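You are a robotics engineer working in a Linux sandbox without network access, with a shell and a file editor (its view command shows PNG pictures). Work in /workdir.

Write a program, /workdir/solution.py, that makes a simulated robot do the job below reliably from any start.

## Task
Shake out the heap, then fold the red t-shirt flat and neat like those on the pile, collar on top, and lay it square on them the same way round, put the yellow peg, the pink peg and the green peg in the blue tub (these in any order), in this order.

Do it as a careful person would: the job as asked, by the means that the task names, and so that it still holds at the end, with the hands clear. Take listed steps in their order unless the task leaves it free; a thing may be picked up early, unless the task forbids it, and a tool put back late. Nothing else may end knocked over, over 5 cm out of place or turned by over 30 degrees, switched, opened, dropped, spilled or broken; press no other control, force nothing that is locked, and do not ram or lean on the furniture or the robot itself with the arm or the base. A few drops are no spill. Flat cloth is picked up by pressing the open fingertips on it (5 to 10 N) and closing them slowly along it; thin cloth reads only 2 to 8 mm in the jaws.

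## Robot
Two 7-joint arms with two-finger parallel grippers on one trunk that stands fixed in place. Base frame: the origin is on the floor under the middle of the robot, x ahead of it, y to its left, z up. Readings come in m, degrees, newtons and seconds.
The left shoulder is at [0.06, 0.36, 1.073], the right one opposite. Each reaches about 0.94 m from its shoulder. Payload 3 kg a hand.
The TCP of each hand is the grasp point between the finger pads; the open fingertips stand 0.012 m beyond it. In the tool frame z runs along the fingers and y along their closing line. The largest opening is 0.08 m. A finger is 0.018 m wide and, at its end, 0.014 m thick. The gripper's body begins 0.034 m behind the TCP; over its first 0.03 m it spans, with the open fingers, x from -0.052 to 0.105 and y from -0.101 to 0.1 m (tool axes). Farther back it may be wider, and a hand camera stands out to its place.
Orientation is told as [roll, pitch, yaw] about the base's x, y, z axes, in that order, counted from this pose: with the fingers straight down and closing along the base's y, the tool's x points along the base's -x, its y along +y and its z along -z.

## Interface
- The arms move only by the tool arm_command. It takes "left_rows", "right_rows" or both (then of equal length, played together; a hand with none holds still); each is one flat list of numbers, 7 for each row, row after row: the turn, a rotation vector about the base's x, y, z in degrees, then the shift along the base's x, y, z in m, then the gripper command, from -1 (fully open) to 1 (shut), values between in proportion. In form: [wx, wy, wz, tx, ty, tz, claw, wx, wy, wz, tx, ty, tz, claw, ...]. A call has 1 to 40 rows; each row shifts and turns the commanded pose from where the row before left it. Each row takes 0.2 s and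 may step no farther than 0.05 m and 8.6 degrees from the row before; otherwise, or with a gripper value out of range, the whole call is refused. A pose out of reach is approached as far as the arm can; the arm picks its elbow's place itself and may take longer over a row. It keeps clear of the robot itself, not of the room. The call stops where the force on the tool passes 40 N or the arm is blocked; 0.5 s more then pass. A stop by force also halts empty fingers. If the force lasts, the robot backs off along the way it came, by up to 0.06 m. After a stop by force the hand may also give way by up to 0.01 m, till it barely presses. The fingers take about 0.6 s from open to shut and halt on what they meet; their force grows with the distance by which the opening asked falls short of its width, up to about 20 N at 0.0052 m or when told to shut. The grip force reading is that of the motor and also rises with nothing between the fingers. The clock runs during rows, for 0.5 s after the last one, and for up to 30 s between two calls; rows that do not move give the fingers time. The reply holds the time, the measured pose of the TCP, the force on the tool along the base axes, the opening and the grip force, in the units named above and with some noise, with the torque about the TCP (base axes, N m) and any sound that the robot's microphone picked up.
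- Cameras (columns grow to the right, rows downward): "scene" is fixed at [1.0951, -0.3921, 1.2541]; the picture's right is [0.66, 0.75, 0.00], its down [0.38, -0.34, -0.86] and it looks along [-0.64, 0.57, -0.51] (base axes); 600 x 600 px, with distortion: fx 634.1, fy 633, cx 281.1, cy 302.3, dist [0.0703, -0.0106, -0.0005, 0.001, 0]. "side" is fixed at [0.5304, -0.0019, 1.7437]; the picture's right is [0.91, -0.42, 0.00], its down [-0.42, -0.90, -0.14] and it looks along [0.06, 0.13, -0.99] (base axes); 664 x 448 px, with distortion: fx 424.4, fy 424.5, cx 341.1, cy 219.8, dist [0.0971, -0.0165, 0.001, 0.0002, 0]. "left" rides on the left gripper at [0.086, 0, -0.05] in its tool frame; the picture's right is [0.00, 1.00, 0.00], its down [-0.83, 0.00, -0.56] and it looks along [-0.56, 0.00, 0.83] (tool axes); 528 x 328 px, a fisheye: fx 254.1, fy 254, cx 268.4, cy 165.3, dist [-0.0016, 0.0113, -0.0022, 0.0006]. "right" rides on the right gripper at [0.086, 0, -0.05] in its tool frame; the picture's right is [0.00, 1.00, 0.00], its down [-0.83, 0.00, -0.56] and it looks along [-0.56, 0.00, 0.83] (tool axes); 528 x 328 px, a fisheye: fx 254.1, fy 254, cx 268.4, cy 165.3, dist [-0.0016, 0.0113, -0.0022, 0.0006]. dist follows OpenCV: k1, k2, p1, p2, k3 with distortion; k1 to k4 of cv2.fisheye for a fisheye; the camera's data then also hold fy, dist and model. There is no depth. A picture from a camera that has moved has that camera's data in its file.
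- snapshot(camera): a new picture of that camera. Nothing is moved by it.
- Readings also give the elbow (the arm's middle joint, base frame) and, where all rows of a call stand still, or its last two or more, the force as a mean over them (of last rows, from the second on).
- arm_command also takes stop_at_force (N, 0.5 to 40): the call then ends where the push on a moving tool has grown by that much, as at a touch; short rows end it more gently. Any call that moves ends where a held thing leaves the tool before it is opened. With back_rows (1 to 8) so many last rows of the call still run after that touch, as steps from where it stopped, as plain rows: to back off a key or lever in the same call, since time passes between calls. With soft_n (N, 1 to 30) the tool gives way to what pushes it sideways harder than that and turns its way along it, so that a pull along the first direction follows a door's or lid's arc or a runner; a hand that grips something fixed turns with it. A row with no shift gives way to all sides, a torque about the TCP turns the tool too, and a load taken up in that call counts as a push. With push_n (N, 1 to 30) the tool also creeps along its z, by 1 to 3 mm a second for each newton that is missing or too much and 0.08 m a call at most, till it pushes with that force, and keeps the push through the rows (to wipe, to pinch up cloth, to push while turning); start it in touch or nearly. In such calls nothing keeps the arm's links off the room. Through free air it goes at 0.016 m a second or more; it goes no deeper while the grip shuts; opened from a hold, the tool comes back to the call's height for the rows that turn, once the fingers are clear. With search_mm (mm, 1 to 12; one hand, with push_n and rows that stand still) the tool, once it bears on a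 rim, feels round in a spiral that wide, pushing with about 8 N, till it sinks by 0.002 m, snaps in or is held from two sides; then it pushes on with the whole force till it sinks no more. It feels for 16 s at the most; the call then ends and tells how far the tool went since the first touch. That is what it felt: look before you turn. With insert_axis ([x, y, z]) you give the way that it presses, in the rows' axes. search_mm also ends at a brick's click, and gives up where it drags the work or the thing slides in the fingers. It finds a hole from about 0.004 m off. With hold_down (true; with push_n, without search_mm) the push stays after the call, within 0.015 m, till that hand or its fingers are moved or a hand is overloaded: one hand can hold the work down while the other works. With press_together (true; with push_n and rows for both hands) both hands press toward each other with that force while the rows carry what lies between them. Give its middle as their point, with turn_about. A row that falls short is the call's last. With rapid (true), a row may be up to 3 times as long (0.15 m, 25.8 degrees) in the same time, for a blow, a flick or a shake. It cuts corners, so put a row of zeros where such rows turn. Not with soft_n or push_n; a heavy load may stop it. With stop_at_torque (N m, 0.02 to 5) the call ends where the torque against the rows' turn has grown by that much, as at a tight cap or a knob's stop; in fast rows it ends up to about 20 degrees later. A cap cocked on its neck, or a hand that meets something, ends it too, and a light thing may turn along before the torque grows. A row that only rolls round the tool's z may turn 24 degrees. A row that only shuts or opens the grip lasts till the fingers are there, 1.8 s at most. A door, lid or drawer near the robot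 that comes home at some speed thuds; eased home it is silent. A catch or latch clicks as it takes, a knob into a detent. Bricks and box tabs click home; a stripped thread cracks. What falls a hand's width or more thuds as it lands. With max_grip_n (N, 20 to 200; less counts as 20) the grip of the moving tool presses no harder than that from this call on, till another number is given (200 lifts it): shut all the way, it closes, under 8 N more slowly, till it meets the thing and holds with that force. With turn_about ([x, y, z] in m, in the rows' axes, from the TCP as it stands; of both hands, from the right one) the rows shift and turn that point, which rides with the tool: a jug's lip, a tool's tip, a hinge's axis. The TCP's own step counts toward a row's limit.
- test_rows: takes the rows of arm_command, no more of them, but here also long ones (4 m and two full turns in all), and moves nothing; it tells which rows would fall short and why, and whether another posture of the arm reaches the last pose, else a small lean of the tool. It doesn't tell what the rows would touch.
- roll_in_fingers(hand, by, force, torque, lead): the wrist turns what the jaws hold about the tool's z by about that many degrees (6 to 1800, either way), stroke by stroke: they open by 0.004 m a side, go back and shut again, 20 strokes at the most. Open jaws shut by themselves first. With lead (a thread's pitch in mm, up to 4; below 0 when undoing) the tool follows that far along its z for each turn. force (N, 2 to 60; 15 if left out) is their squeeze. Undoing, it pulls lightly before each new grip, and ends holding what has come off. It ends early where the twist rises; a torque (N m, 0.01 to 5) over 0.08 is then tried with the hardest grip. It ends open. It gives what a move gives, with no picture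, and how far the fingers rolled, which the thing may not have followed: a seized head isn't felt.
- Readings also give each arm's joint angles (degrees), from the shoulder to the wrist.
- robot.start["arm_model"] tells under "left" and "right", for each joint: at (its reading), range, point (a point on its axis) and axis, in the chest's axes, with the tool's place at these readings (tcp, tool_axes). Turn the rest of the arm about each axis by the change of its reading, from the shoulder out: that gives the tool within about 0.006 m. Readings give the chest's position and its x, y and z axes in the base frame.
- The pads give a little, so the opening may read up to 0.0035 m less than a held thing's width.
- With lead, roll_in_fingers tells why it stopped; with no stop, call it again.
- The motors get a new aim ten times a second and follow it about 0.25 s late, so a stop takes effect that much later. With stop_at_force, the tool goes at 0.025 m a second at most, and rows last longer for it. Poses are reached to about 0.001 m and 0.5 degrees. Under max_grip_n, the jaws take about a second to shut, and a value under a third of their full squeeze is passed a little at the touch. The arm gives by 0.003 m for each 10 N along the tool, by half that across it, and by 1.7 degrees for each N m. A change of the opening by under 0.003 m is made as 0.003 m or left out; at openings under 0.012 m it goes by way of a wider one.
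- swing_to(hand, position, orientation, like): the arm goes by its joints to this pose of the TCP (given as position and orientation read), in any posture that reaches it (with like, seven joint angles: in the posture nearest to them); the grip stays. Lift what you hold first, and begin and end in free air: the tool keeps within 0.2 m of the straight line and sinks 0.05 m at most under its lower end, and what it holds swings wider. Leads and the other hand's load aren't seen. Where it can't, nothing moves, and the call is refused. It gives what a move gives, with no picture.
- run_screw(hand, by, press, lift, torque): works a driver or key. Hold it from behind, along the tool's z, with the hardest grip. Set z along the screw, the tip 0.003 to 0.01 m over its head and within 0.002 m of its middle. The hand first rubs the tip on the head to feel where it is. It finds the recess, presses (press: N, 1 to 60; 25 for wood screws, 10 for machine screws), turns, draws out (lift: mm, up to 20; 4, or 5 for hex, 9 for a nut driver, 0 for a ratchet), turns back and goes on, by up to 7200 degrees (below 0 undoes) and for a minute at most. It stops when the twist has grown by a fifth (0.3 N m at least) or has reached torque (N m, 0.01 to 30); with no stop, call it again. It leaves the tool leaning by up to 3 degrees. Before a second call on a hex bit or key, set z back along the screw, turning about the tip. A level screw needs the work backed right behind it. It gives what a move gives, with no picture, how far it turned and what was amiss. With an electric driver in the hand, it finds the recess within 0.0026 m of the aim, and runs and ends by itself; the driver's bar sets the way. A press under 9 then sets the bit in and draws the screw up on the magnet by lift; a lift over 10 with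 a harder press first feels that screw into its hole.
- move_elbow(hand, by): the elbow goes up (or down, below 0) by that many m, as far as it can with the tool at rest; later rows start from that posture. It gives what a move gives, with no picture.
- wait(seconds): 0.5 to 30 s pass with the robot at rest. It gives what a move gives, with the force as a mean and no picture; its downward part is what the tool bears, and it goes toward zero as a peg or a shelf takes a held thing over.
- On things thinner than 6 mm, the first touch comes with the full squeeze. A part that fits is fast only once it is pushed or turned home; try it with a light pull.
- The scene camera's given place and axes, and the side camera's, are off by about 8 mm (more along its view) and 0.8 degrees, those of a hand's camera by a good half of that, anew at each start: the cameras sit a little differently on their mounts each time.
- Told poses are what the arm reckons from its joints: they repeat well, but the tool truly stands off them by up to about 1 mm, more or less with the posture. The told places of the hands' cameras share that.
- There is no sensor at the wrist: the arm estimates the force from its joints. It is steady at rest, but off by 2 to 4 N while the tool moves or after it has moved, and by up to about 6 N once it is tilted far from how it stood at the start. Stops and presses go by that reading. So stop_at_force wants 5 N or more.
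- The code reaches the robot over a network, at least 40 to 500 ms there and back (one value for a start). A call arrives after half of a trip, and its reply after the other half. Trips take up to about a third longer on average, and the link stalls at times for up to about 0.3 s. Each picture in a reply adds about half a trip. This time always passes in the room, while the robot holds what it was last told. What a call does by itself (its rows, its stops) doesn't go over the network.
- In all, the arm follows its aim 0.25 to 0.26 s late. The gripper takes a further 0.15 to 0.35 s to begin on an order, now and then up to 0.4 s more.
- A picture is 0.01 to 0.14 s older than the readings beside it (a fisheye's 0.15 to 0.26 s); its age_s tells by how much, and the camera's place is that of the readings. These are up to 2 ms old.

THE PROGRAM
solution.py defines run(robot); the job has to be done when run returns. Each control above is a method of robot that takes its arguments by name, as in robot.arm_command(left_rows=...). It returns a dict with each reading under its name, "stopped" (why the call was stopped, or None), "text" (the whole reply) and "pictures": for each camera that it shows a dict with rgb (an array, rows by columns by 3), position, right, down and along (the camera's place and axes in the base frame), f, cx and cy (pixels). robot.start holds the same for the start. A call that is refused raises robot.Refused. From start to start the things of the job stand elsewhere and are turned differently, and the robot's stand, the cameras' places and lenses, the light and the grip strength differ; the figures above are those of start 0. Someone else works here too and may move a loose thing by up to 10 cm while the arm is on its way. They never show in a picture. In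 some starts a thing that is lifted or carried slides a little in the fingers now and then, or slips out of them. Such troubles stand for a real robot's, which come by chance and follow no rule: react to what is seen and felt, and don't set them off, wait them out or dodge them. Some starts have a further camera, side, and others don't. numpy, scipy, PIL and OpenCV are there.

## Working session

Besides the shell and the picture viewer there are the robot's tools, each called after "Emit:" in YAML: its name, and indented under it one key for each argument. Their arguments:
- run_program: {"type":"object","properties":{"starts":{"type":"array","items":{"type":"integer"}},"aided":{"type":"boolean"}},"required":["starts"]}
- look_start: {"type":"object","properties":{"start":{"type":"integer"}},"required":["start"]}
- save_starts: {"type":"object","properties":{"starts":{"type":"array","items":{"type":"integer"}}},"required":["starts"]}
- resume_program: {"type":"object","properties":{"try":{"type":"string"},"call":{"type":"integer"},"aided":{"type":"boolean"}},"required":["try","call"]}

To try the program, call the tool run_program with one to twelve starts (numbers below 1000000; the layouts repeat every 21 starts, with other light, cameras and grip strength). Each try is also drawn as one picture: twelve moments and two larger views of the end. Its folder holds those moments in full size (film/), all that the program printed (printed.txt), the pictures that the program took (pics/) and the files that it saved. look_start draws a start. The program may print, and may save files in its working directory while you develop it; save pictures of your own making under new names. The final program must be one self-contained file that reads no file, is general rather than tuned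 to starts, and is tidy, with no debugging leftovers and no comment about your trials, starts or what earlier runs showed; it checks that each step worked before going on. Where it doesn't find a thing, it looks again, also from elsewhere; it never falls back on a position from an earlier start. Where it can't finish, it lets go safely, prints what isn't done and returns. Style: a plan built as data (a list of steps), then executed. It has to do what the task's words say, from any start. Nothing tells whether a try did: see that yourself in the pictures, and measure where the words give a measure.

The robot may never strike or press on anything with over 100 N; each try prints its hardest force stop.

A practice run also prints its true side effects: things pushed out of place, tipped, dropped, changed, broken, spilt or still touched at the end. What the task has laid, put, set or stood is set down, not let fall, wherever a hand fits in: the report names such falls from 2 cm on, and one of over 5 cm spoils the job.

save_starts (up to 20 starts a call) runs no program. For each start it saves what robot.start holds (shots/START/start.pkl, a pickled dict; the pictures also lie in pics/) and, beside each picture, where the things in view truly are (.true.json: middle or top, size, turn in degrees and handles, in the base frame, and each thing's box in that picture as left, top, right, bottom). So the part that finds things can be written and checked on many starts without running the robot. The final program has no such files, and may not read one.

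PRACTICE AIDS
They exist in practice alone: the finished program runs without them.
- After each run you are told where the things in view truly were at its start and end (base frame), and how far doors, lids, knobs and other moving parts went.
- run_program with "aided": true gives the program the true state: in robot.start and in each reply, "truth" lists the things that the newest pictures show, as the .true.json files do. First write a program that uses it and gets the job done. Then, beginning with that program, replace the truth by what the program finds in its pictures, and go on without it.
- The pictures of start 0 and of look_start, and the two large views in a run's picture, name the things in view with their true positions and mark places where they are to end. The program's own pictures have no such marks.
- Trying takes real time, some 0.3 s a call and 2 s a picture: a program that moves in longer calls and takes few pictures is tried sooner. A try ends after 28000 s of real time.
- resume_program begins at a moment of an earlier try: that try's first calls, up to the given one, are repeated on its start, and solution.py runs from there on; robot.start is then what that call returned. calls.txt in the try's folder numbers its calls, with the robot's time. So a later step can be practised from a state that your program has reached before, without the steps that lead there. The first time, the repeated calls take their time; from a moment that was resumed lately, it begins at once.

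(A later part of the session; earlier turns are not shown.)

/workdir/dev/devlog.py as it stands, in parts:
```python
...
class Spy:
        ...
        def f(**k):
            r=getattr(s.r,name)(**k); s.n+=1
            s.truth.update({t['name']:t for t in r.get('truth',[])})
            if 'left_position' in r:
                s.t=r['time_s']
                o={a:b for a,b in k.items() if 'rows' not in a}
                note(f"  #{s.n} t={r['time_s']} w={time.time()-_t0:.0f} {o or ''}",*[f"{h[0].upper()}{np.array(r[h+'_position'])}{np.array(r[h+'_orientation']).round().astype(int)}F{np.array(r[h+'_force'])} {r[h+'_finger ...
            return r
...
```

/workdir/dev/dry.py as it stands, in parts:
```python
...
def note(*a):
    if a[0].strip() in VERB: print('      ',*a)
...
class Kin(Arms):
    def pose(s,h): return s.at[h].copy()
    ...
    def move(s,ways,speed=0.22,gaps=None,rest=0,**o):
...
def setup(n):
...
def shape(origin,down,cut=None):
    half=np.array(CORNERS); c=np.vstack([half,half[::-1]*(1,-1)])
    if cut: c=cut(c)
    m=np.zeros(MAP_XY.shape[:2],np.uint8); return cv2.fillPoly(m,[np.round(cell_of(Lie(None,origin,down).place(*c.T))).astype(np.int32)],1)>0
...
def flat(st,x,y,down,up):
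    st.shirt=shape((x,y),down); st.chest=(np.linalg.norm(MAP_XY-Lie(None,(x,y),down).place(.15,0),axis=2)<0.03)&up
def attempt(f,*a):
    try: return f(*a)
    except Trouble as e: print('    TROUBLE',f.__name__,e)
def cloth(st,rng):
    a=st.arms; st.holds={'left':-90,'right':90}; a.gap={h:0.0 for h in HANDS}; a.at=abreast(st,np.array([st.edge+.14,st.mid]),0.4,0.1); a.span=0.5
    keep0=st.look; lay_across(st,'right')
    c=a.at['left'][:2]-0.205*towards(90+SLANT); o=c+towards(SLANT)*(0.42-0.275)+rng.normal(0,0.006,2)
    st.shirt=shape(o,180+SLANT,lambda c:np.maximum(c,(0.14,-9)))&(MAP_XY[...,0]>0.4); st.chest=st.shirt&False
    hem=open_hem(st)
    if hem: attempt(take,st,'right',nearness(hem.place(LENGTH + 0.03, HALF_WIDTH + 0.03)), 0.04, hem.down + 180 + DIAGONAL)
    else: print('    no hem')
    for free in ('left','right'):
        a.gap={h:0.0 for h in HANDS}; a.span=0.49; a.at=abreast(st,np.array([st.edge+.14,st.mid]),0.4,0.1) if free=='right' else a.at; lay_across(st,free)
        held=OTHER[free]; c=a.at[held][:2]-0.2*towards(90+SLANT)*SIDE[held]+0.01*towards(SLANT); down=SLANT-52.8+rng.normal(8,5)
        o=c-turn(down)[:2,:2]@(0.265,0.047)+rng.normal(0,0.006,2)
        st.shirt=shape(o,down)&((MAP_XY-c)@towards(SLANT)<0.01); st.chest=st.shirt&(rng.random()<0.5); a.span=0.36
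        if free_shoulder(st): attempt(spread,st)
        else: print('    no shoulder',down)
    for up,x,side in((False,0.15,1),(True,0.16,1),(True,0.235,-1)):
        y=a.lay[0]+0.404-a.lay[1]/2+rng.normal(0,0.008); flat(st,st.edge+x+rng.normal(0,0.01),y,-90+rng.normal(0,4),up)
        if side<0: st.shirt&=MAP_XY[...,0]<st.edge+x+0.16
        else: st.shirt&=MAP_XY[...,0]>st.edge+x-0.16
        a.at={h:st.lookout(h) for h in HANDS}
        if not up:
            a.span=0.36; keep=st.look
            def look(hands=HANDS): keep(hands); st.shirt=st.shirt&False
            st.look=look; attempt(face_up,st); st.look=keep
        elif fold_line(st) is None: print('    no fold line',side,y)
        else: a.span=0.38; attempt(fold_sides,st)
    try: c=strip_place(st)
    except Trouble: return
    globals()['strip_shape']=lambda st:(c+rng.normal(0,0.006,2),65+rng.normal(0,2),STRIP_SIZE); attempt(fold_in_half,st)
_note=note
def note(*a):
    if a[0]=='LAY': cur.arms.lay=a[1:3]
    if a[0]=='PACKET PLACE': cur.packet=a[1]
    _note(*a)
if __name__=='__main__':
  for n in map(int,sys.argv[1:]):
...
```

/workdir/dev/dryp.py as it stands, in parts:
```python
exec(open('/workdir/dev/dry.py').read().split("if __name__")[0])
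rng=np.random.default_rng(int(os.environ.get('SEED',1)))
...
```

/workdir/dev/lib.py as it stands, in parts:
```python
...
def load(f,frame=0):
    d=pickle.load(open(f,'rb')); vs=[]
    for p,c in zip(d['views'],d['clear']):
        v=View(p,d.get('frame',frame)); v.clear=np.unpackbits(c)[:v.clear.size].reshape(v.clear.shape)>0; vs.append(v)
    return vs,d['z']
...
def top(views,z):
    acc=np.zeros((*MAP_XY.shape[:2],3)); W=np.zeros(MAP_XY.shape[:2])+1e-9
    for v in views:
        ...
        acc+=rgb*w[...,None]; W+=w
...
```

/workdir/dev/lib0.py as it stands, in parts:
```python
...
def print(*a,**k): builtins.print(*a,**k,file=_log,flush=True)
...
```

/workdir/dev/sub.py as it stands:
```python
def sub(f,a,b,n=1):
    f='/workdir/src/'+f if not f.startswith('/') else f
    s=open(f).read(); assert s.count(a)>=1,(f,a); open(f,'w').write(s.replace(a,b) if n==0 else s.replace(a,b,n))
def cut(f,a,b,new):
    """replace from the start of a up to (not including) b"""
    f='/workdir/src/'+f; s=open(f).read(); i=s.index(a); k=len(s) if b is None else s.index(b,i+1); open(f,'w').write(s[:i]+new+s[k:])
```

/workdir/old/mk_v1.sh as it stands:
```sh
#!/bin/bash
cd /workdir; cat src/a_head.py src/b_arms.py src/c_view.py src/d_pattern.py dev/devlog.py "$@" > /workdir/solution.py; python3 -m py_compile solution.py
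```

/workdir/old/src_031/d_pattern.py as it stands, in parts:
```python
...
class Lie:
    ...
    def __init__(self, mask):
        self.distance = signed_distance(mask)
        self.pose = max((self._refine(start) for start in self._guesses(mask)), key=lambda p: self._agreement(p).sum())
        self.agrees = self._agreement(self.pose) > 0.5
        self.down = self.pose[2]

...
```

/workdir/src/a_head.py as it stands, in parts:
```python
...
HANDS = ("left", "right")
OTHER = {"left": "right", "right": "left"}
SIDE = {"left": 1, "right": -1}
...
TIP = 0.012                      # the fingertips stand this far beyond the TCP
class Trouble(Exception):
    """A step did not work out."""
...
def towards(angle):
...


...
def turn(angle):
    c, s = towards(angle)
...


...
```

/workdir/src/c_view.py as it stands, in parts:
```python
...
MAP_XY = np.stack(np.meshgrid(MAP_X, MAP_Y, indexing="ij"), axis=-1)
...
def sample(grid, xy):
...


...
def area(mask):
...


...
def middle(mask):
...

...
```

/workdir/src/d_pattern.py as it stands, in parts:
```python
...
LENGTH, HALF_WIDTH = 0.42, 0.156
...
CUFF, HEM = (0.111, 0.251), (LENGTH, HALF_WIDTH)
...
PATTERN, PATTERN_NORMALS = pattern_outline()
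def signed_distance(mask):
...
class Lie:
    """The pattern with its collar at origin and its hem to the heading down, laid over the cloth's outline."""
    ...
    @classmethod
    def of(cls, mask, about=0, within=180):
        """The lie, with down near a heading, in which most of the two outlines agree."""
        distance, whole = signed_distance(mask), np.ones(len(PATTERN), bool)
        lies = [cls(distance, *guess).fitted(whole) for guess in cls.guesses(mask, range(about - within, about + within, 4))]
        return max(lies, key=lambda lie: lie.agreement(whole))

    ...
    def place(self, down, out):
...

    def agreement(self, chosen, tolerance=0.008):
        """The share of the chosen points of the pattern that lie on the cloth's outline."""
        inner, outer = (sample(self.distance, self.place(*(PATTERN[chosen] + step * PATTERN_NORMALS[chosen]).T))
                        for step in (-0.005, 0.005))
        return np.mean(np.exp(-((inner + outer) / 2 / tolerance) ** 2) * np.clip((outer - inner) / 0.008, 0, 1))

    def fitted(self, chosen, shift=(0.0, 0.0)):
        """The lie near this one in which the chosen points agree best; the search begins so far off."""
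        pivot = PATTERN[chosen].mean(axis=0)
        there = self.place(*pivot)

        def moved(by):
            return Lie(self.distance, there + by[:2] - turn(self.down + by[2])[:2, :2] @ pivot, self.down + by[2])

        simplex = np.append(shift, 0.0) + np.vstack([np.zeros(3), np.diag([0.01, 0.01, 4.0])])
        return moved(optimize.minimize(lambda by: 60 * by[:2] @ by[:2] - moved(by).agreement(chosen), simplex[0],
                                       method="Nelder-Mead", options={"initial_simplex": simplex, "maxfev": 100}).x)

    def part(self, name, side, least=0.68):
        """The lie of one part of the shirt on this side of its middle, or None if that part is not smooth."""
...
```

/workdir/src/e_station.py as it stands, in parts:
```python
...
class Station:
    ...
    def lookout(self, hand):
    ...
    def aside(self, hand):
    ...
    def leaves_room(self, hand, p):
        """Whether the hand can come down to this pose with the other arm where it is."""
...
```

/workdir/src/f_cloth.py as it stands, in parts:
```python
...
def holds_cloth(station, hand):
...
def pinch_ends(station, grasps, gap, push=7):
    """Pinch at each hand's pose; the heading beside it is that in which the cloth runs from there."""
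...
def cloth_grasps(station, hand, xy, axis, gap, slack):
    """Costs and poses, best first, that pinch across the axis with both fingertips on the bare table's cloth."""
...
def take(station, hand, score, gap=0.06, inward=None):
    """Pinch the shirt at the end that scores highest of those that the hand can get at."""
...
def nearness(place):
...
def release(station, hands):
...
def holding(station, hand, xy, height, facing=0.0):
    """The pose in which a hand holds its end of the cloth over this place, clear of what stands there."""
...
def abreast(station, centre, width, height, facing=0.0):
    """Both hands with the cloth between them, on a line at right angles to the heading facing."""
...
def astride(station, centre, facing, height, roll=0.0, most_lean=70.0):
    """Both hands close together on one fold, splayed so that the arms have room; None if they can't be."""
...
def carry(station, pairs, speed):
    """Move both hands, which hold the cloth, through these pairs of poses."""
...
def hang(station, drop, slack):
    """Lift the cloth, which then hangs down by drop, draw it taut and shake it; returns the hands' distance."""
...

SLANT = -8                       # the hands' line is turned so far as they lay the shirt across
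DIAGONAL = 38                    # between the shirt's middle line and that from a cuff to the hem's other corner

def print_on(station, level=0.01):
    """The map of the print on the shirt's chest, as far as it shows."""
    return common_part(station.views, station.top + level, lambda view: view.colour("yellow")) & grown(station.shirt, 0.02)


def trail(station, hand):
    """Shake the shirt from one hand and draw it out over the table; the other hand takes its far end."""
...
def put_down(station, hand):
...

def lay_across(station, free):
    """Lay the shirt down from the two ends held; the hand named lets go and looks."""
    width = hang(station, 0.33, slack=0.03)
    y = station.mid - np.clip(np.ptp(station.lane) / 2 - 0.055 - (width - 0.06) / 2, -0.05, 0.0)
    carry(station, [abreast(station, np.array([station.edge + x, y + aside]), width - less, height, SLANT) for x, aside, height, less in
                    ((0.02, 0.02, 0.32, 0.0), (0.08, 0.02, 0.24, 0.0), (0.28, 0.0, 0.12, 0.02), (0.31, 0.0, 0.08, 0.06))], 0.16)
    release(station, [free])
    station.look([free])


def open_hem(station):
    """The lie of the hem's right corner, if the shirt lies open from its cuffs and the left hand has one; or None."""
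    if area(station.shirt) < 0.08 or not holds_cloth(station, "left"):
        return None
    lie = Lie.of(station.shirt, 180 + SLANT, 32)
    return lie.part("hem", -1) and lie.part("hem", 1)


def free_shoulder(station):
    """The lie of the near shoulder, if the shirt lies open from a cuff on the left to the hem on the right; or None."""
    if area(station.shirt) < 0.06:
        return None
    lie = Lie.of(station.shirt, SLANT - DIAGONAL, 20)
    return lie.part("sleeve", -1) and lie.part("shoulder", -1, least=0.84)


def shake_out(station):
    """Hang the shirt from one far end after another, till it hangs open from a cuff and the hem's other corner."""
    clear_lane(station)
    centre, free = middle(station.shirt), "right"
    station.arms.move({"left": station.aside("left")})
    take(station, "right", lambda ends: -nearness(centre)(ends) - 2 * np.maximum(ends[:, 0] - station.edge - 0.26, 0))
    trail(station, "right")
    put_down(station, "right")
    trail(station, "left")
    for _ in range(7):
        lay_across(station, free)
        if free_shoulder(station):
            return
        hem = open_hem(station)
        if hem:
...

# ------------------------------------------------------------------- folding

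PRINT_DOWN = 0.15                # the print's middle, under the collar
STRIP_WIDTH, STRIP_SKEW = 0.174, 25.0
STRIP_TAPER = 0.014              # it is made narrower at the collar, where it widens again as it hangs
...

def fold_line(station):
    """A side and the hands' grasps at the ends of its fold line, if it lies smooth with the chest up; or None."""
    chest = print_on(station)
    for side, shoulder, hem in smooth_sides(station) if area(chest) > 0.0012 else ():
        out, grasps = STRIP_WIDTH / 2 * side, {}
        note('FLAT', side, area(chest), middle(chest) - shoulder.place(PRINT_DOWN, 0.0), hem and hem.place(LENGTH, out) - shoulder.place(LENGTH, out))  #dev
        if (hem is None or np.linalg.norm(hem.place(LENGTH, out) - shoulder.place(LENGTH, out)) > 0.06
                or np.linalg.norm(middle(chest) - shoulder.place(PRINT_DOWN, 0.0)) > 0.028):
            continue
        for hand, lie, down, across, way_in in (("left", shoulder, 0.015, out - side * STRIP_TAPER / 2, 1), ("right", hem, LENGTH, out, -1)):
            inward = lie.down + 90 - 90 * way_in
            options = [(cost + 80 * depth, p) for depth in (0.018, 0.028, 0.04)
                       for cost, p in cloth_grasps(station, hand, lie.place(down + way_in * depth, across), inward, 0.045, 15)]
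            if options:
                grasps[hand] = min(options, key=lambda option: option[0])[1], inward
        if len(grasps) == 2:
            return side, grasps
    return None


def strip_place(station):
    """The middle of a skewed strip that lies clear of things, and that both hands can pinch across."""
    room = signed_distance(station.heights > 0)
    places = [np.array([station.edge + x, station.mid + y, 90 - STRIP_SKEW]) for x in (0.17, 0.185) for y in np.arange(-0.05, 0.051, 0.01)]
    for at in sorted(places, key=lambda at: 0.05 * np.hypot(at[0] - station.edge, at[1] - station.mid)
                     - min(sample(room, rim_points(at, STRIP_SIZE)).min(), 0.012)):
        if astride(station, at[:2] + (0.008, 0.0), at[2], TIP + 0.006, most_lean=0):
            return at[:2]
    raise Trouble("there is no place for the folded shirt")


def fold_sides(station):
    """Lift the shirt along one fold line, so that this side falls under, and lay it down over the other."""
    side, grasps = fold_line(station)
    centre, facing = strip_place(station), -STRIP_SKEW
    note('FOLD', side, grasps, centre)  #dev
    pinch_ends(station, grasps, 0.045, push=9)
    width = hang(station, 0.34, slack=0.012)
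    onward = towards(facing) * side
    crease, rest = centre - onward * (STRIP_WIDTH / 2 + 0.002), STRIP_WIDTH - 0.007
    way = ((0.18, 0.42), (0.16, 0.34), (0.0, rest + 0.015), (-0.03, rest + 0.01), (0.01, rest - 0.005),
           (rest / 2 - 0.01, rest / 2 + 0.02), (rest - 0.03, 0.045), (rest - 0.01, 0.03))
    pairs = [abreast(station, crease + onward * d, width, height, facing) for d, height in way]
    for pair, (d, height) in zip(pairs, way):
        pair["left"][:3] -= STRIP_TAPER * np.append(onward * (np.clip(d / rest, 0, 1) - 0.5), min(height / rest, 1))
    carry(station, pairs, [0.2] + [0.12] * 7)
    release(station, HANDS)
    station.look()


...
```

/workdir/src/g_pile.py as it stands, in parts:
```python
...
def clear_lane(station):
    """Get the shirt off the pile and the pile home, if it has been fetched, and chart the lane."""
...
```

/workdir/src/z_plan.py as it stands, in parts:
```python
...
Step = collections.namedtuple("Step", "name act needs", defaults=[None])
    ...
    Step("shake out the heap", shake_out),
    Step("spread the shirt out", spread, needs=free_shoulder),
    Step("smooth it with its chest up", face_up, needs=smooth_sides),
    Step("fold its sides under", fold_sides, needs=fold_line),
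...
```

```bash
cd /workdir && cat > /tmp/e.py <<'EOF'
exec(open('/workdir/dev/sub.py').read())
cut('f_cloth.py','SLANT = -8 ','def print_on','''SLANT, BACK_SLANT = -8, 20       # the hands' line is turned so far as they lay the shirt away from or towards the robot
DIAGONAL = 38                    # between the shirt's middle line and that from a cuff to the hem's other corner


''')
cut('f_cloth.py','def lay_across','# ------------------------------------------------------------------- folding','''def lay_across(station, free):
    """Lay the shirt down from the two ends held; the hand named lets go and looks."""
    width = hang(station, 0.33, slack=0.03)
    y = station.mid - np.clip(np.ptp(station.lane) / 2 - 0.055 - (width - 0.06) / 2, -0.05, 0.0)
    carry(station, [abreast(station, np.array([station.edge + x, y + aside]), width - less, height, SLANT) for x, aside, height, less in
                    ((0.02, 0.02, 0.32, 0.0), (0.08, 0.02, 0.24, 0.0), (0.28, 0.0, 0.12, 0.02), (0.31, 0.0, 0.08, 0.06))], 0.16)
    release(station, [free])
    station.look([free])


def open_hem(station):
    """The lie of the hem's right corner, if the shirt lies open from its cuffs; or None."""
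    if area(station.shirt) < 0.08:
        return None
    lie = Lie.of(station.shirt, 180 + SLANT, 32)
    return lie.part("hem", -1, least=0.75) and lie.part("hem", 1, least=0.75)


def near_sleeve(station):
    """The nearer hand and the lie of the near sleeve, if the shirt lies open from a cuff and the hem; or None."""
    if area(station.shirt) < 0.06:
        return None
    lies = {h: Lie.of(station.shirt, SLANT + SIDE[h] * DIAGONAL, 20) for h in HANDS}
    hand = max(HANDS, key=lambda h: lies[h].agreement())
    sleeve = lies[hand].part("sleeve", SIDE[hand], least=0.74)
    return sleeve and (hand, sleeve)


def keep_end(station, hand):
    """See to it that this hand alone holds the shirt, by the end on its side."""
    if not holds_cloth(station, hand):
        take(station, hand, lambda ends: SIDE[hand] * ends[:, 1] + 0.5 * ends[:, 0], 0.05)
        station.arms.move({hand: holding(station, hand, station.arms.pose(hand)[:2], 0.06)}, speed=0.12)
    if holds_cloth(station, OTHER[hand]):
        release(station, [OTHER[hand]])


def shake_out(station):
    """Hang the shirt from one far end after another, till it hangs open from its cuffs."""
    clear_lane(station)
    centre, free = middle(station.shirt), "left"
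    station.arms.move({"left": station.aside("left")})
    take(station, "right", lambda ends: -nearness(centre)(ends) - 2 * np.maximum(ends[:, 0] - station.edge - 0.26, 0))
    trail(station, "right")
    put_down(station, "right")
    trail(station, "left")
    for _ in range(8):
        lay_across(station, free)
        if open_hem(station):
            return
        hand, sleeve = near_sleeve(station) or (None, None)
        if sleeve:
            keep_end(station, OTHER[hand])
            take(station, hand, nearness(sleeve.place(CUFF[0], (CUFF[1] + 0.02) * SIDE[hand])), 0.05, sleeve.down - 90 * SIDE[hand])
        else:
            release(station, [OTHER[free]])
            station.arms.move({"right": station.aside("right")})
            take(station, "left", lambda ends: -ends[:, 0])
            trail(station, "left")
        free = "right" if sleeve else "left"
    raise Trouble("the shirt does not hang open")


def bare_shoulder(station):
    """Change from the right cuff to the hem, and lay the shirt towards the robot: its free shoulder then lies on top."""
    hem = open_hem(station)
    keep_end(station, "left")
    take(station, "right", nearness(hem.place(LENGTH + 0.03, HALF_WIDTH + 0.03)), 0.04, hem.down + 180 + DIAGONAL)
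    width = hang(station, 0.33, slack=0.03)
    end = np.array([station.edge - 0.04, station.lane[1] - 0.02 - 0.47 * width])
    carry(station, [abreast(station, end + d * towards(BACK_SLANT), width - less, height, BACK_SLANT) for d, height, less in
                    ((0.29, 0.4, 0.0), (0.29, 0.32, 0.0), (0.22, 0.23, 0.0), (0.04, 0.09, 0.01), (0.0, 0.04, 0.02))], 0.16)
    release(station, ["left"])
    station.look(["left"])


def far_shoulder(station):
    """The lie of the far shoulder, if it lies smooth and the right hand has the hem; or None."""
    if area(station.shirt) < 0.05 or not holds_cloth(station, "right"):
        return None
    lie = Lie.of(station.shirt, BACK_SLANT - 90 - DIAGONAL, 24)
    return lie.part("sleeve", 1) and lie.part("shoulder", 1)


def lay_by_side(station, shoulder, side):
    """With a corner of the hem in the right hand, take the shoulder of that side too, and lay the shirt away from the robot."""
    poses = [p for _, p in cloth_grasps(station, "left", shoulder.place(0.058, 0.136 * side), shoulder.down, 0.04, 90)
             if station.leaves_room("left", p)]
    if not poses:
        raise Trouble("the left hand can't get at the shoulder")
    note('TAKE shoulder', poses[0])  #dev
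    pinch_ends(station, {"left": (poses[0], shoulder.down)}, 0.04)
    width, room = hang(station, 0.39, slack=0.012), signed_distance(station.heights > 0)
    if width < 0.29:
        raise Trouble("the shirt hangs twisted")

    def roominess(y):
        lie = Lie(None, (station.edge + 0.225, y), -90)
        collar, hem = sample(room, lie.place((0.035, LENGTH - 0.018), (-STRIP_WIDTH / 2,) * 2))
        return min(collar, hem - 0.015, sample(room, lie.place(*PATTERN.T)).min() + 0.04, 0.055) + 0.05 * y

    y = max(station.mid + np.arange(0.15, 0.3, 0.005), key=roominess) - (LENGTH - 0.016) + width / 2
    note('LAY', y, width, station.lane)  #dev
    carry(station, [abreast(station, np.array([station.edge + x, y]), width, height)
                    for x, height in ((0.005, 0.45), (0.005, 0.38), (0.15, 0.23), (0.295, 0.08), (0.345, 0.03))], 0.16)
    release(station, HANDS)
    station.look()


def spread(station):
    lay_by_side(station, far_shoulder(station), 1)


def near_side(station):
    """The lies of the near shoulder and of the hem (or None), if that sleeve is smooth and the collar to the left; or None."""
    if area(station.shirt) < 0.06:
        return None
    lie = Lie.of(station.shirt, -90, 28)
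    sleeve = lie.part("sleeve", -1)
    return (lie.part("shoulder", -1) or sleeve, lie.part("hem", -1)) if sleeve and abs(sleeve.down + 90) < 35 else None


def face_up(station):
    """Turn the shirt over by its near side, till it lies smooth with its chest up."""
    for _ in range(3):
        lies = near_side(station)
        if lies is None or fold_line(station):
            return
        shoulder, hem = lies
        take(station, "right", nearness((hem or shoulder).place(LENGTH + 0.1, -HALF_WIDTH - 0.1)), 0.04, shoulder.down + 180)
        lay_by_side(station, shoulder, -1)


''')
cut('f_cloth.py','def fold_line','def strip_place','''def fold_line(station):
    """The hands' grasps at the ends of the near fold line, if the shirt lies smooth with its chest up; or None."""
    chest, out, grasps = print_on(station), -STRIP_WIDTH / 2, {}
    shoulder, hem = area(chest) > 0.0012 and near_side(station) or (None, None)
    note('FLAT', area(chest), shoulder and middle(chest) - shoulder.place(PRINT_DOWN, 0.0), hem and hem.place(LENGTH, out) - shoulder.place(LENGTH, out))  #dev
    if (hem is None or np.linalg.norm(hem.place(LENGTH, out) - shoulder.place(LENGTH, out)) > 0.06
            or np.linalg.norm(middle(chest) - shoulder.place(PRINT_DOWN, 0.0)) > 0.028):
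        return None
    for hand, lie, down, across, way_in in (("left", shoulder, 0.015, out + STRIP_TAPER / 2, 1), ("right", hem, LENGTH, out, -1)):
        inward = lie.down + 90 - 90 * way_in
        options = [(cost + 80 * depth, p) for depth in (0.018, 0.028, 0.04)
                   for cost, p in cloth_grasps(station, hand, lie.place(down + way_in * depth, across), inward, 0.045, 15)]
        if not options:
            return None
        grasps[hand] = min(options, key=lambda option: option[0])[1], inward
    return grasps


''')
sub('f_cloth.py','''    side, grasps = fold_line(station)
    centre, facing = strip_place(station), -STRIP_SKEW
    note('FOLD', side, grasps, centre)  #dev''','''    grasps, centre, facing = fold_line(station), strip_place(station), -STRIP_SKEW
    note('FOLD', grasps, centre)  #dev''')
sub('f_cloth.py','    onward = towards(facing) * side\n','    onward = -towards(facing)\n')
sub('d_pattern.py','''        distance, whole = signed_distance(mask), np.ones(len(PATTERN), bool)
        lies = [cls(distance, *guess).fitted(whole) for guess in cls.guesses(mask, range(about - within, about + within, 4))]
        return max(lies, key=lambda lie: lie.agreement(whole))''','''        distance = signed_distance(mask)
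        guesses = cls.guesses(mask, range(about - within, about + within, 4))
        return max((cls(distance, *guess).fitted() for guess in guesses), key=cls.agreement)''')
sub('d_pattern.py','def of(cls, mask, about=0, within=180)','def of(cls, mask, about, within)')
sub('d_pattern.py','def agreement(self, chosen, tolerance','def agreement(self, chosen=slice(None), tolerance')
sub('d_pattern.py','def fitted(self, chosen, shift','def fitted(self, chosen=slice(None), shift')
sub('z_plan.py','''    Step("spread the shirt out", spread, needs=free_shoulder),
    Step("smooth it with its chest up", face_up, needs=smooth_sides),''','''    Step("lay a shoulder of the shirt bare", bare_shoulder, needs=open_hem),
    Step("spread the shirt out", spread, needs=far_shoulder),
    Step("smooth it with its chest up", face_up, needs=near_side),''')
EOF
python3 /tmp/e.py && python3 - <<'EOF'
s=open('/workdir/dev/dry.py').read()
a=s.index("def cloth(st,rng):"); b=s.index("    try: c=strip_place(st)")
s=s[:a]+'''def cloth(st,rng):
    a=st.arms
    for free in HANDS:
      for hand in HANDS:
        st.holds={'left':-90,'right':90}; a.gap={h:0.0 for h in HANDS}; a.at=abreast(st,np.array([st.edge+.14,st.mid]),0.4,0.1); a.span=0.5
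        lay_across(st,free); held=OTHER[free]; c=a.at[held][:2]-0.2*towards(90+SLANT)*SIDE[held]+0.01*towards(SLANT); down=SLANT+SIDE[hand]*(52.8-rng.normal(8,5))
        o=c-turn(down)[:2,:2]@(0.265,-0.047*SIDE[hand])+rng.normal(0,0.006,2)
        st.shirt=shape(o,down)&((MAP_XY-c)@towards(SLANT)<0.01); f=near_sleeve(st)
        if not f or f[0]!=hand: print('    no sleeve',hand,f); continue
        sleeve=f[1]; attempt(keep_end,st,OTHER[hand])
        attempt(take,st, hand, nearness(sleeve.place(CUFF[0], (CUFF[1] + 0.02) * SIDE[hand])), 0.05, sleeve.down - 90 * SIDE[hand])
        if a.gap[hand]==0: hang(st,0.33,0.03)
    st.holds={'left':-90,'right':90}; a.gap={h:0.0 for h in HANDS}; a.at=abreast(st,np.array([st.edge+.14,st.mid]),0.4,0.1); a.span=0.48
    lay_across(st,'right')
    c=a.at['left'][:2]-0.205*towards(90+SLANT); o=c+towards(SLANT)*(0.42-0.275)+rng.normal(0,0.006,2)
    st.shirt=shape(o,180+SLANT,lambda c:np.maximum(c,(0.14,-9)))&(MAP_XY[...,0]>0.4); st.chest=st.shirt&False
    a.span=0.52
    if open_hem(st): attempt(bare_shoulder,st)
    else: print('    no hem')
    c=a.at['right'][:2]+0.24*towards(90+BACK_SLANT); down=BACK_SLANT-127+rng.normal(0,4)
    o=c-turn(down)[:2,:2]@(0.265,-0.047)+rng.normal(0,0.006,2)
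    st.shirt=shape(o,down)&((MAP_XY-c)@towards(BACK_SLANT)>-0.01); a.span=0.37
    if far_shoulder(st): attempt(spread,st)
    else: print('    no shoulder',down); return
    for up,x in((False,0.225),(True,0.235)):
        y=a.lay[0]+0.404-a.lay[1]/2+rng.normal(0,0.008); flat(st,st.edge+x+rng.normal(0,0.01),y,-90+rng.normal(0,4),up)
        st.shirt&=MAP_XY[...,0]<st.edge+x+0.16
        a.at={h:st.lookout(h) for h in HANDS}
        if not up:
            a.span=0.37; keep=st.look
            def look(hands=HANDS): keep(hands); st.shirt=st.shirt&False
            st.look=look; attempt(face_up,st); st.look=keep
        elif fold_line(st) is None: print('    no fold line',y)
        else: a.span=0.38; attempt(fold_sides,st)
'''+s[b:]
open('/workdir/dev/dry.py','w').write(s)
EOF
cd /workdir; (python3 dev/dry.py 0 1 2 3 4 5 6 7 8 10 > /tmp/a.txt 2>&1 & python3 dev/dry.py 11 12 13 14 15 17 18 19 20 > /tmp/b.txt 2>&1; wait; cat /tmp/a.txt /tmp/b.txt | cut -c1-260)
```

```text
0 lane [-0.366  0.096] edge 0.521 top 0.741 frame -0.8
1 lane [-0.33   0.132] edge 0.515 top 0.740 frame 0.2
2 lane [-0.396  0.136] edge 0.519 top 0.740 frame 0.0
3 lane [-0.346  0.184] edge 0.513 top 0.740 frame 0.0
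4 lane [-0.328  0.168] edge 0.517 top 0.740 frame 0.0
    ! ['take', 'pinch_ends', 'pinch'] {'hit left': ((-0.005), 2, ((0.82), (0.13), (0.76), (-128.67), (15.0), (18.74)))}
    ! ['take', 'pinch_ends', 'pinch'] {'hit left': ((-0.017), 0, ((0.82), (0.13), (0.75), (-128.67), (15.0), (18.74)))}
5 lane [-0.246  0.196] edge 0.521 top 0.740 frame 0.0
6 lane [-0.366  0.138] edge 0.515 top 0.741 frame 0.8
7 lane [-0.312  0.224] edge 0.519 top 0.740 frame -0.2
8 lane [-0.296  0.204] edge 0.517 top 0.740 frame 0.0
10 lane [-0.232  0.24 ] edge 0.517 top 0.740 frame 0.0
11 lane [-0.376  0.116] edge 0.521 top 0.741 frame -0.2
12 lane [-0.34   0.126] edge 0.511 top 0.740 frame -0.5
13 lane [-0.307  0.222] edge 0.511 top 0.740 frame 0.0
14 lane [-0.348  0.156] edge 0.515 top 0.740 frame 0.0
15 lane [-0.176  0.232] edge 0.515 top 0.740 frame 0.0
17 lane [-0.274  0.238] edge 0.517 top 0.740 frame 0.0
18 lane [-0.35   0.112] edge 0.511 top 0.740 frame 0.0
19 lane [-0.282  0.266] edge 0.517 top 0.740 frame 0.8
20 lane [-0.378  0.146] edge 0.517 top 0.740 frame 0.5
```

```bash
cd /workdir && for n in 2 20 10 12; do echo == $n; grep -nE "^(SHAPE|PACKET|ASTRIDE|SETBACK|STACKED|EDGES|PILE|SERIES|STEP|DUMP)" runs/041_start$n/log.txt | grep -B14 -A3 -m1 -E "SETBACK lay the" | cut -c1-330; done
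```

```text
== 2
163:DUMP v11_look call 96 area 0.0404
164:STEP bring the pile within reach 244.2
165:SHAPE [ 0.658 -0.231] 360.0 [0.22  0.194] fill 0.8870665417057169 print -0.025406799531065172 0.0032532239155927322 0.0034119999999999997
168:DUMP v12_over call 99 
171:DUMP v13_over call 101 
172:PILE [  0.866   0.24  -19.231] ('truly', array([0.873, 0.237, 0.771]), np.float64(-108.0)) ('truly', array([0.874, 0.238, 0.75 ]), np.float64(-110.0))
173:SERIES [  0.779   0.071 -20.   ] [np.float64(0.05037137620291143)] 0.038060389690932284
184:DUMP v14_over call 109 
187:DUMP v15_over call 111 
188:PILE [  0.773   0.067 -19.654] ('truly', array([0.778, 0.065, 0.771]), np.float64(-110.0)) ('truly', array([0.778, 0.067, 0.75 ]), np.float64(-111.0))
190:DUMP v16_look call 114 area 0.0404
191:STEP lay the shirt on the pile 284.2
192:SHAPE [ 0.658 -0.231] 360.0 [0.22  0.194] fill 0.887347703842549 print -0.025637426900583127 0.0030070175438603663 0.00342
193:SHAPE [ 0.658 -0.231] 360.0 [0.22  0.194] fill 0.887347703842549 print -0.025637426900583127 0.0030070175438603663 0.00342
194:SETBACK lay the shirt on the pile both hands can't get at the fold
202:DUMP v17_look call 123 area 0.0403
203:SHAPE [ 0.658 -0.231] 360.0 [0.22  0.194] fill 0.8902530459231488 print -0.025121034077554616 0.0032420681551123464 0.003404
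204:STEP lay the shirt on the pile 294.4
== 20
562:DUMP v34_look call 365 area 0.0376
563:STEP bring the pile within reach 1039.8
564:SHAPE [ 0.663 -0.21 ] 360.0 [0.222 0.176] fill 0.9149262899262899 print -0.022243243243242117 0.005934566145093377 0.002812
567:DUMP v35_over call 368 
570:DUMP v36_over call 370 
571:PILE [0.85  0.233 0.   ] ('truly', array([0.853, 0.231, 0.771]), np.float64(-90.5)) ('truly', array([0.855, 0.232, 0.75 ]), np.float64(-92.5))
572:SERIES [ 0.777 -0.004  0.   ] [np.float64(0.07597189038569818)] 0.07547927038885761
583:DUMP v37_over call 378 
586:DUMP v38_over call 380 
587:PILE [ 0.77  -0.007  0.   ] ('truly', array([ 0.775, -0.009,  0.771]), np.float64(-90.5)) ('truly', array([ 0.776, -0.008,  0.75 ]), np.float64(-91.5))
589:DUMP v39_look call 383 area 0.0377
590:STEP lay the shirt on the pile 1083.8
591:SHAPE [ 0.665 -0.208] 360.0 [0.222 0.18 ] fill 0.8983983983983984 print -0.024317211948789885 0.003550497866288214 0.002812
592:SHAPE [ 0.665 -0.208] 360.0 [0.222 0.18 ] fill 0.8983983983983984 print -0.024317211948789885 0.003550497866288214 0.002812
593:SETBACK lay the shirt on the pile both hands can't get at the fold
601:DUMP v40_look call 392 area 0.0376
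602:SHAPE [ 0.665 -0.209] 360.0 [0.222 0.178] fill 0.9109221581131695 print -0.024028169014083667 0.0046422535211277025 0.00284
603:STEP lay the shirt on the pile 1097.3
== 10
221:ASTRIDE {'left': array([  0.653,   0.005,   0.758, -21.448,  20.477,  -8.044]), 'right': array([  0.741,  -0.03 ,   0.758, 158.552, -12.116,   7.446])} 0.0036960022048785346
231:DUMP v14_look call 138 area 0.0433
232:STEP bring the pile within reach 366.1
233:SHAPE [ 0.662 -0.103] 2.2025980949401855 [0.238 0.206] fill 0.8915518545424385 print -0.01932326150115592 -0.019196273312014664 0.002436
236:DUMP v15_over call 141 
239:DUMP v16_over call 143 
240:PILE [0.882 0.333 1.975] ('truly', array([0.881, 0.332, 0.771]), np.float64(-87.0)) ('truly', array([0.885, 0.335, 0.75 ]), np.float64(-89.0))
241:SERIES [  0.777   0.102 -20.   ] [np.float64(0.09355764732962764)] 0.08424490522435818
252:DUMP v17_over call 151 
255:DUMP v18_over call 153 
256:PILE [  0.773   0.101 -19.179] ('truly', array([0.77 , 0.102, 0.771]), np.float64(-109.0)) ('truly', array([0.77 , 0.103, 0.75 ]), np.float64(-111.0))
258:DUMP v19_look call 156 area 0.0432
259:STEP lay the shirt on the pile 404.5
260:SHAPE [ 0.662 -0.102] 1.1691392660140991 [0.237 0.206] fill 0.8933229340990501 print -0.018463416702647638 -0.020452984117973978 0.002424
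261:SETBACK lay the shirt on the pile the shirt does not lie as this step needs
269:DUMP v20_look call 165 area 0.0431
270:SHAPE [ 0.662 -0.103] 2.12109637260437 [0.238 0.206] fill 0.8923973272439535 print -0.01927629123672385 -0.01984802960674493 0.002392
271:STEP lay the shirt on the pile 413.6
== 12
241:DUMP v16_over call 145 
242:PILE [0.843 0.222 5.711] ('truly', array([0.841, 0.222, 0.771]), np.float64(-83.5)) ('truly', array([0.844, 0.227, 0.75 ]), np.float64(-85.5))
243:SERIES [  0.781   0.096 -20.   ] [np.float64(0.0830677412869303)] 0.06873818121414706
254:DUMP v17_over call 153 
257:DUMP v18_over call 155 
258:PILE [  0.779   0.096 -18.435] ('truly', array([0.778, 0.097, 0.771]), np.float64(-108.5)) ('truly', array([0.778, 0.099, 0.75 ]), np.float64(-109.5))
260:DUMP v19_look call 158 area 0.0409
261:STEP lay the shirt on the pile 394.4
262:SHAPE [ 0.663 -0.186] 1.9749339818954468 [0.25  0.181] fill 0.8853987092556911 print -0.019988643077789955 -0.004081469913293761 0.002884
263:SHAPE [ 0.663 -0.186] 1.9749339818954468 [0.25  0.181] fill 0.8853987092556911 print -0.019988643077789955 -0.004081469913293761 0.002884
264:ASTRIDE {'left': array([  0.555,  -0.143,   0.758, -88.025,   4.549, -15.853]), 'right': array([ 0.558, -0.237,  0.758, 91.975,  3.446, 16.128])} 0.010760058766094191
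277:DUMP v21_over call 171 
278:STACKED [  0.779   0.096 -18.435] {'name': 'small red t-shirt', 'centre': [0.787, 0.094, 0.797], 'corners': [[0.889, -0.02, 0.786], [0.921, 0.141, 0.766], [0.72, 0.201, 0.802], [0.67, 0.057, 0.802]], 'top_z': 0.822, 'own_corners': [[0.833, 0.108, 0.796], [0.821, 0.052, 0.783], [0.842, 0.078, 0.783], [0.86, 0.047, 0.796]], 'l
279:SHAPE [0.792 0.094] 166.15930938720703 [0.231 0.195] fill 0.8263341864020529 print -0.002649991402645647 -0.0013395765614326244 0.0037719999999999997
280:SETBACK lay the shirt on the pile the shirt has lost its shape
288:DUMP v23_look call 181 area 0.0459
289:SHAPE [0.791 0.095] 340.8209991455078 [0.232 0.177] fill 0.8468893991384041 print -0.008510697083527414 0.0020272854683718467 0.0027199999999999998
290:SHAPE [0.791 0.095] 340.8209991455078 [0.232 0.177] fill 0.8468893991384041 print -0.008510697083527414 0.0020272854683718467 0.0027199999999999998
```

```bash
cd /workdir && cat > /tmp/t.py <<'EOF'
exec(open('/workdir/dev/dry.py').read().split("if __name__")[0])
for n,c,size in((2,(0.658,-0.231),0.22),(20,(0.665,-0.208),0.222)):
    st=setup(n); a=st.arms
    for facing in (0.0,360.0):
        print(n,facing,astride(st,np.array(c)-(size/2-0.018,0),facing,TIP+0.006,4.0,most_lean=6.5))
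EOF
python3 /tmp/t.py; for n in 10 12; do grep -nE "^(SHAPE|ASTRIDE|SETBACK|STACKED|EDGES|DUMP|STEP)" runs/041_start$n/log.txt | sed -n '/STEP lay the/,$p' | head -24 | cut -c1-200; ls runs/041_start$n | grep -E "hang|stacked|over.jpg" | tr '\n' ' '; done
```

```text
2 0.0 None
2 360.0 None
20 0.0 {'left': array([  0.572,  -0.16 ,   0.758, -90.   ,   4.   , -16.   ]), 'right': array([ 0.572, -0.256,  0.758, 90.   ,  4.   , 16.   ])}
20 360.0 None
259:STEP lay the shirt on the pile 404.5
260:SHAPE [ 0.662 -0.102] 1.1691392660140991 [0.237 0.206] fill 0.8933229340990501 print -0.018463416702647638 -0.020452984117973978 0.002424
261:SETBACK lay the shirt on the pile the shirt does not lie as this step needs
269:DUMP v20_look call 165 area 0.0431
270:SHAPE [ 0.662 -0.103] 2.12109637260437 [0.238 0.206] fill 0.8923973272439535 print -0.01927629123672385 -0.01984802960674493 0.002392
271:STEP lay the shirt on the pile 413.6
272:SHAPE [ 0.662 -0.103] 2.12109637260437 [0.238 0.206] fill 0.8923973272439535 print -0.01927629123672385 -0.01984802960674493 0.002392
273:SHAPE [ 0.662 -0.103] 2.12109637260437 [0.238 0.206] fill 0.8923973272439535 print -0.01927629123672385 -0.01984802960674493 0.002392
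274:ASTRIDE {'left': array([  0.559,  -0.059,   0.758, -87.879,   4.589, -15.841]), 'right': array([ 0.563, -0.154,  0.758, 92.121,  3.405, 16.137])} 0.010760058766094233
285:DUMP v22_over call 177 
286:STACKED [  0.773   0.101 -19.179] {'name': 'small red t-shirt', 'centre': [0.763, 0.103, 0.797], 'corners': [[0.854, -0.026, 0.776], [0.9, 0.148, 0.792], [0.715, 0.221, 0.806], [0.643, 0.058, 0.80
287:SHAPE [0.776 0.095] 67.28559112548828 [0.195 0.219] fill 0.9218272412566635 print -0.008750993100930629 0.0032830271725481984 0.003764
288:SETBACK lay the shirt on the pile the shirt has lost its shape
296:DUMP v24_look call 187 area 0.0338
297:SHAPE [0.773 0.094] 66.80140686035156 [0.198 0.221] fill 0.8833524103150295 print -0.012905325633718202 0.011018310408107095 0.002212
298:SHAPE [0.773 0.094] 66.80140686035156 [0.198 0.221] fill 0.8833524103150295 print -0.012905325633718202 0.011018310408107095 0.002212
299:STEP shake out the heap 457.8
309:DUMP v25_over call 197 
312:DUMP v26_over call 199 
319:DUMP v27_over call 204 
322:DUMP v28_over call 206 
329:DUMP v29_over call 211 
332:DUMP v30_over call 213 
335:DUMP v31_lane call 216 area 0.0366
v13_hang.jpg v15_over.jpg v16_over.jpg v17_over.jpg v18_over.jpg v21_hang.jpg v22_over.jpg v23_stacked.jpg v25_over.jpg v26_over.jpg v27_over.jpg v28_over.jpg v29_over.jpg v30_over.jpg 261:STEP lay the shirt on the pile 394.4
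262:SHAPE [ 0.663 -0.186] 1.9749339818954468 [0.25  0.181] fill 0.8853987092556911 print -0.019988643077789955 -0.004081469913293761 0.002884
263:SHAPE [ 0.663 -0.186] 1.9749339818954468 [0.25  0.181] fill 0.8853987092556911 print -0.019988643077789955 -0.004081469913293761 0.002884
264:ASTRIDE {'left': array([  0.555,  -0.143,   0.758, -88.025,   4.549, -15.853]), 'right': array([ 0.558, -0.237,  0.758, 91.975,  3.446, 16.128])} 0.010760058766094191
277:DUMP v21_over call 171 
278:STACKED [  0.779   0.096 -18.435] {'name': 'small red t-shirt', 'centre': [0.787, 0.094, 0.797], 'corners': [[0.889, -0.02, 0.786], [0.921, 0.141, 0.766], [0.72, 0.201, 0.802], [0.67, 0.057, 0.802
279:SHAPE [0.792 0.094] 166.15930938720703 [0.231 0.195] fill 0.8263341864020529 print -0.002649991402645647 -0.0013395765614326244 0.0037719999999999997
280:SETBACK lay the shirt on the pile the shirt has lost its shape
288:DUMP v23_look call 181 area 0.0459
289:SHAPE [0.791 0.095] 340.8209991455078 [0.232 0.177] fill 0.8468893991384041 print -0.008510697083527414 0.0020272854683718467 0.0027199999999999998
290:SHAPE [0.791 0.095] 340.8209991455078 [0.232 0.177] fill 0.8468893991384041 print -0.008510697083527414 0.0020272854683718467 0.0027199999999999998
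291:STEP shake out the heap 435.1
301:DUMP v24_over call 191 
304:DUMP v25_over call 193 
311:DUMP v26_over call 198 
314:DUMP v27_over call 200 
323:DUMP v28_over call 206 
326:DUMP v29_over call 208 
329:DUMP v30_lane call 211 area 0.0194
340:DUMP v31_look call 220 area 0.0599
341:SETBACK shake out the heap the left hand can't get at the shirt
348:STEP shake out the heap 545.3
350:DUMP v32_lane call 229 area 0.0212
361:DUMP v33_look call 238 area 0.0663
v13_hang.jpg v15_over.jpg v16_over.jpg v17_over.jpg v18_over.jpg v20_hang.jpg v21_over.jpg v22_stacked.jpg v24_over.jpg v25_over.jpg v26_over.jpg v27_over.jpg v28_over.jpg v29_over.jpg 
```

```bash
cd /workdir && cat > /tmp/t.py <<'EOF'
import cv2,numpy as np,pickle,glob
rows=[]
for d,a,b,c in (('041_start10','v21_hang','v23_stacked','v22_over'),('041_start12','v20_hang','v22_stacked','v21_over')):
    r=[cv2.resize(cv2.imread(f'runs/{d}/{x}.jpg')[100:500,100:560],(575,500)) for x in (a,b)]
    p=pickle.load(open(f'runs/{d}/{c}.pkl','rb'))['views'][0]['rgb'][...,::-1]
    r.append(cv2.resize(p[20:270,120:408],(575,500),interpolation=cv2.INTER_CUBIC)); rows.append(np.hstack(r))
for d in ('041_start7','041_start4'):
    h=sorted(glob.glob(f'runs/{d}/*stacked.jpg'))[-1]; n=int(h.split('/')[-1][1:3])
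    r=[cv2.resize(cv2.imread(x)[100:500,100:560],(575,500)) for x in (f'runs/{d}/v{n-2:02d}_hang.jpg',h)]
    p=pickle.load(open(f'runs/{d}/v{n-1:02d}_over.pkl','rb'))['views'][0]['rgb'][...,::-1]
    r.append(cv2.resize(p[20:270,120:408],(575,500),interpolation=cv2.INTER_CUBIC)); rows.append(np.hstack(r))
cv2.imwrite('dev/m.jpg',np.vstack(rows))
EOF
python3 /tmp/t.py && echo ok
```

```text
ok
```

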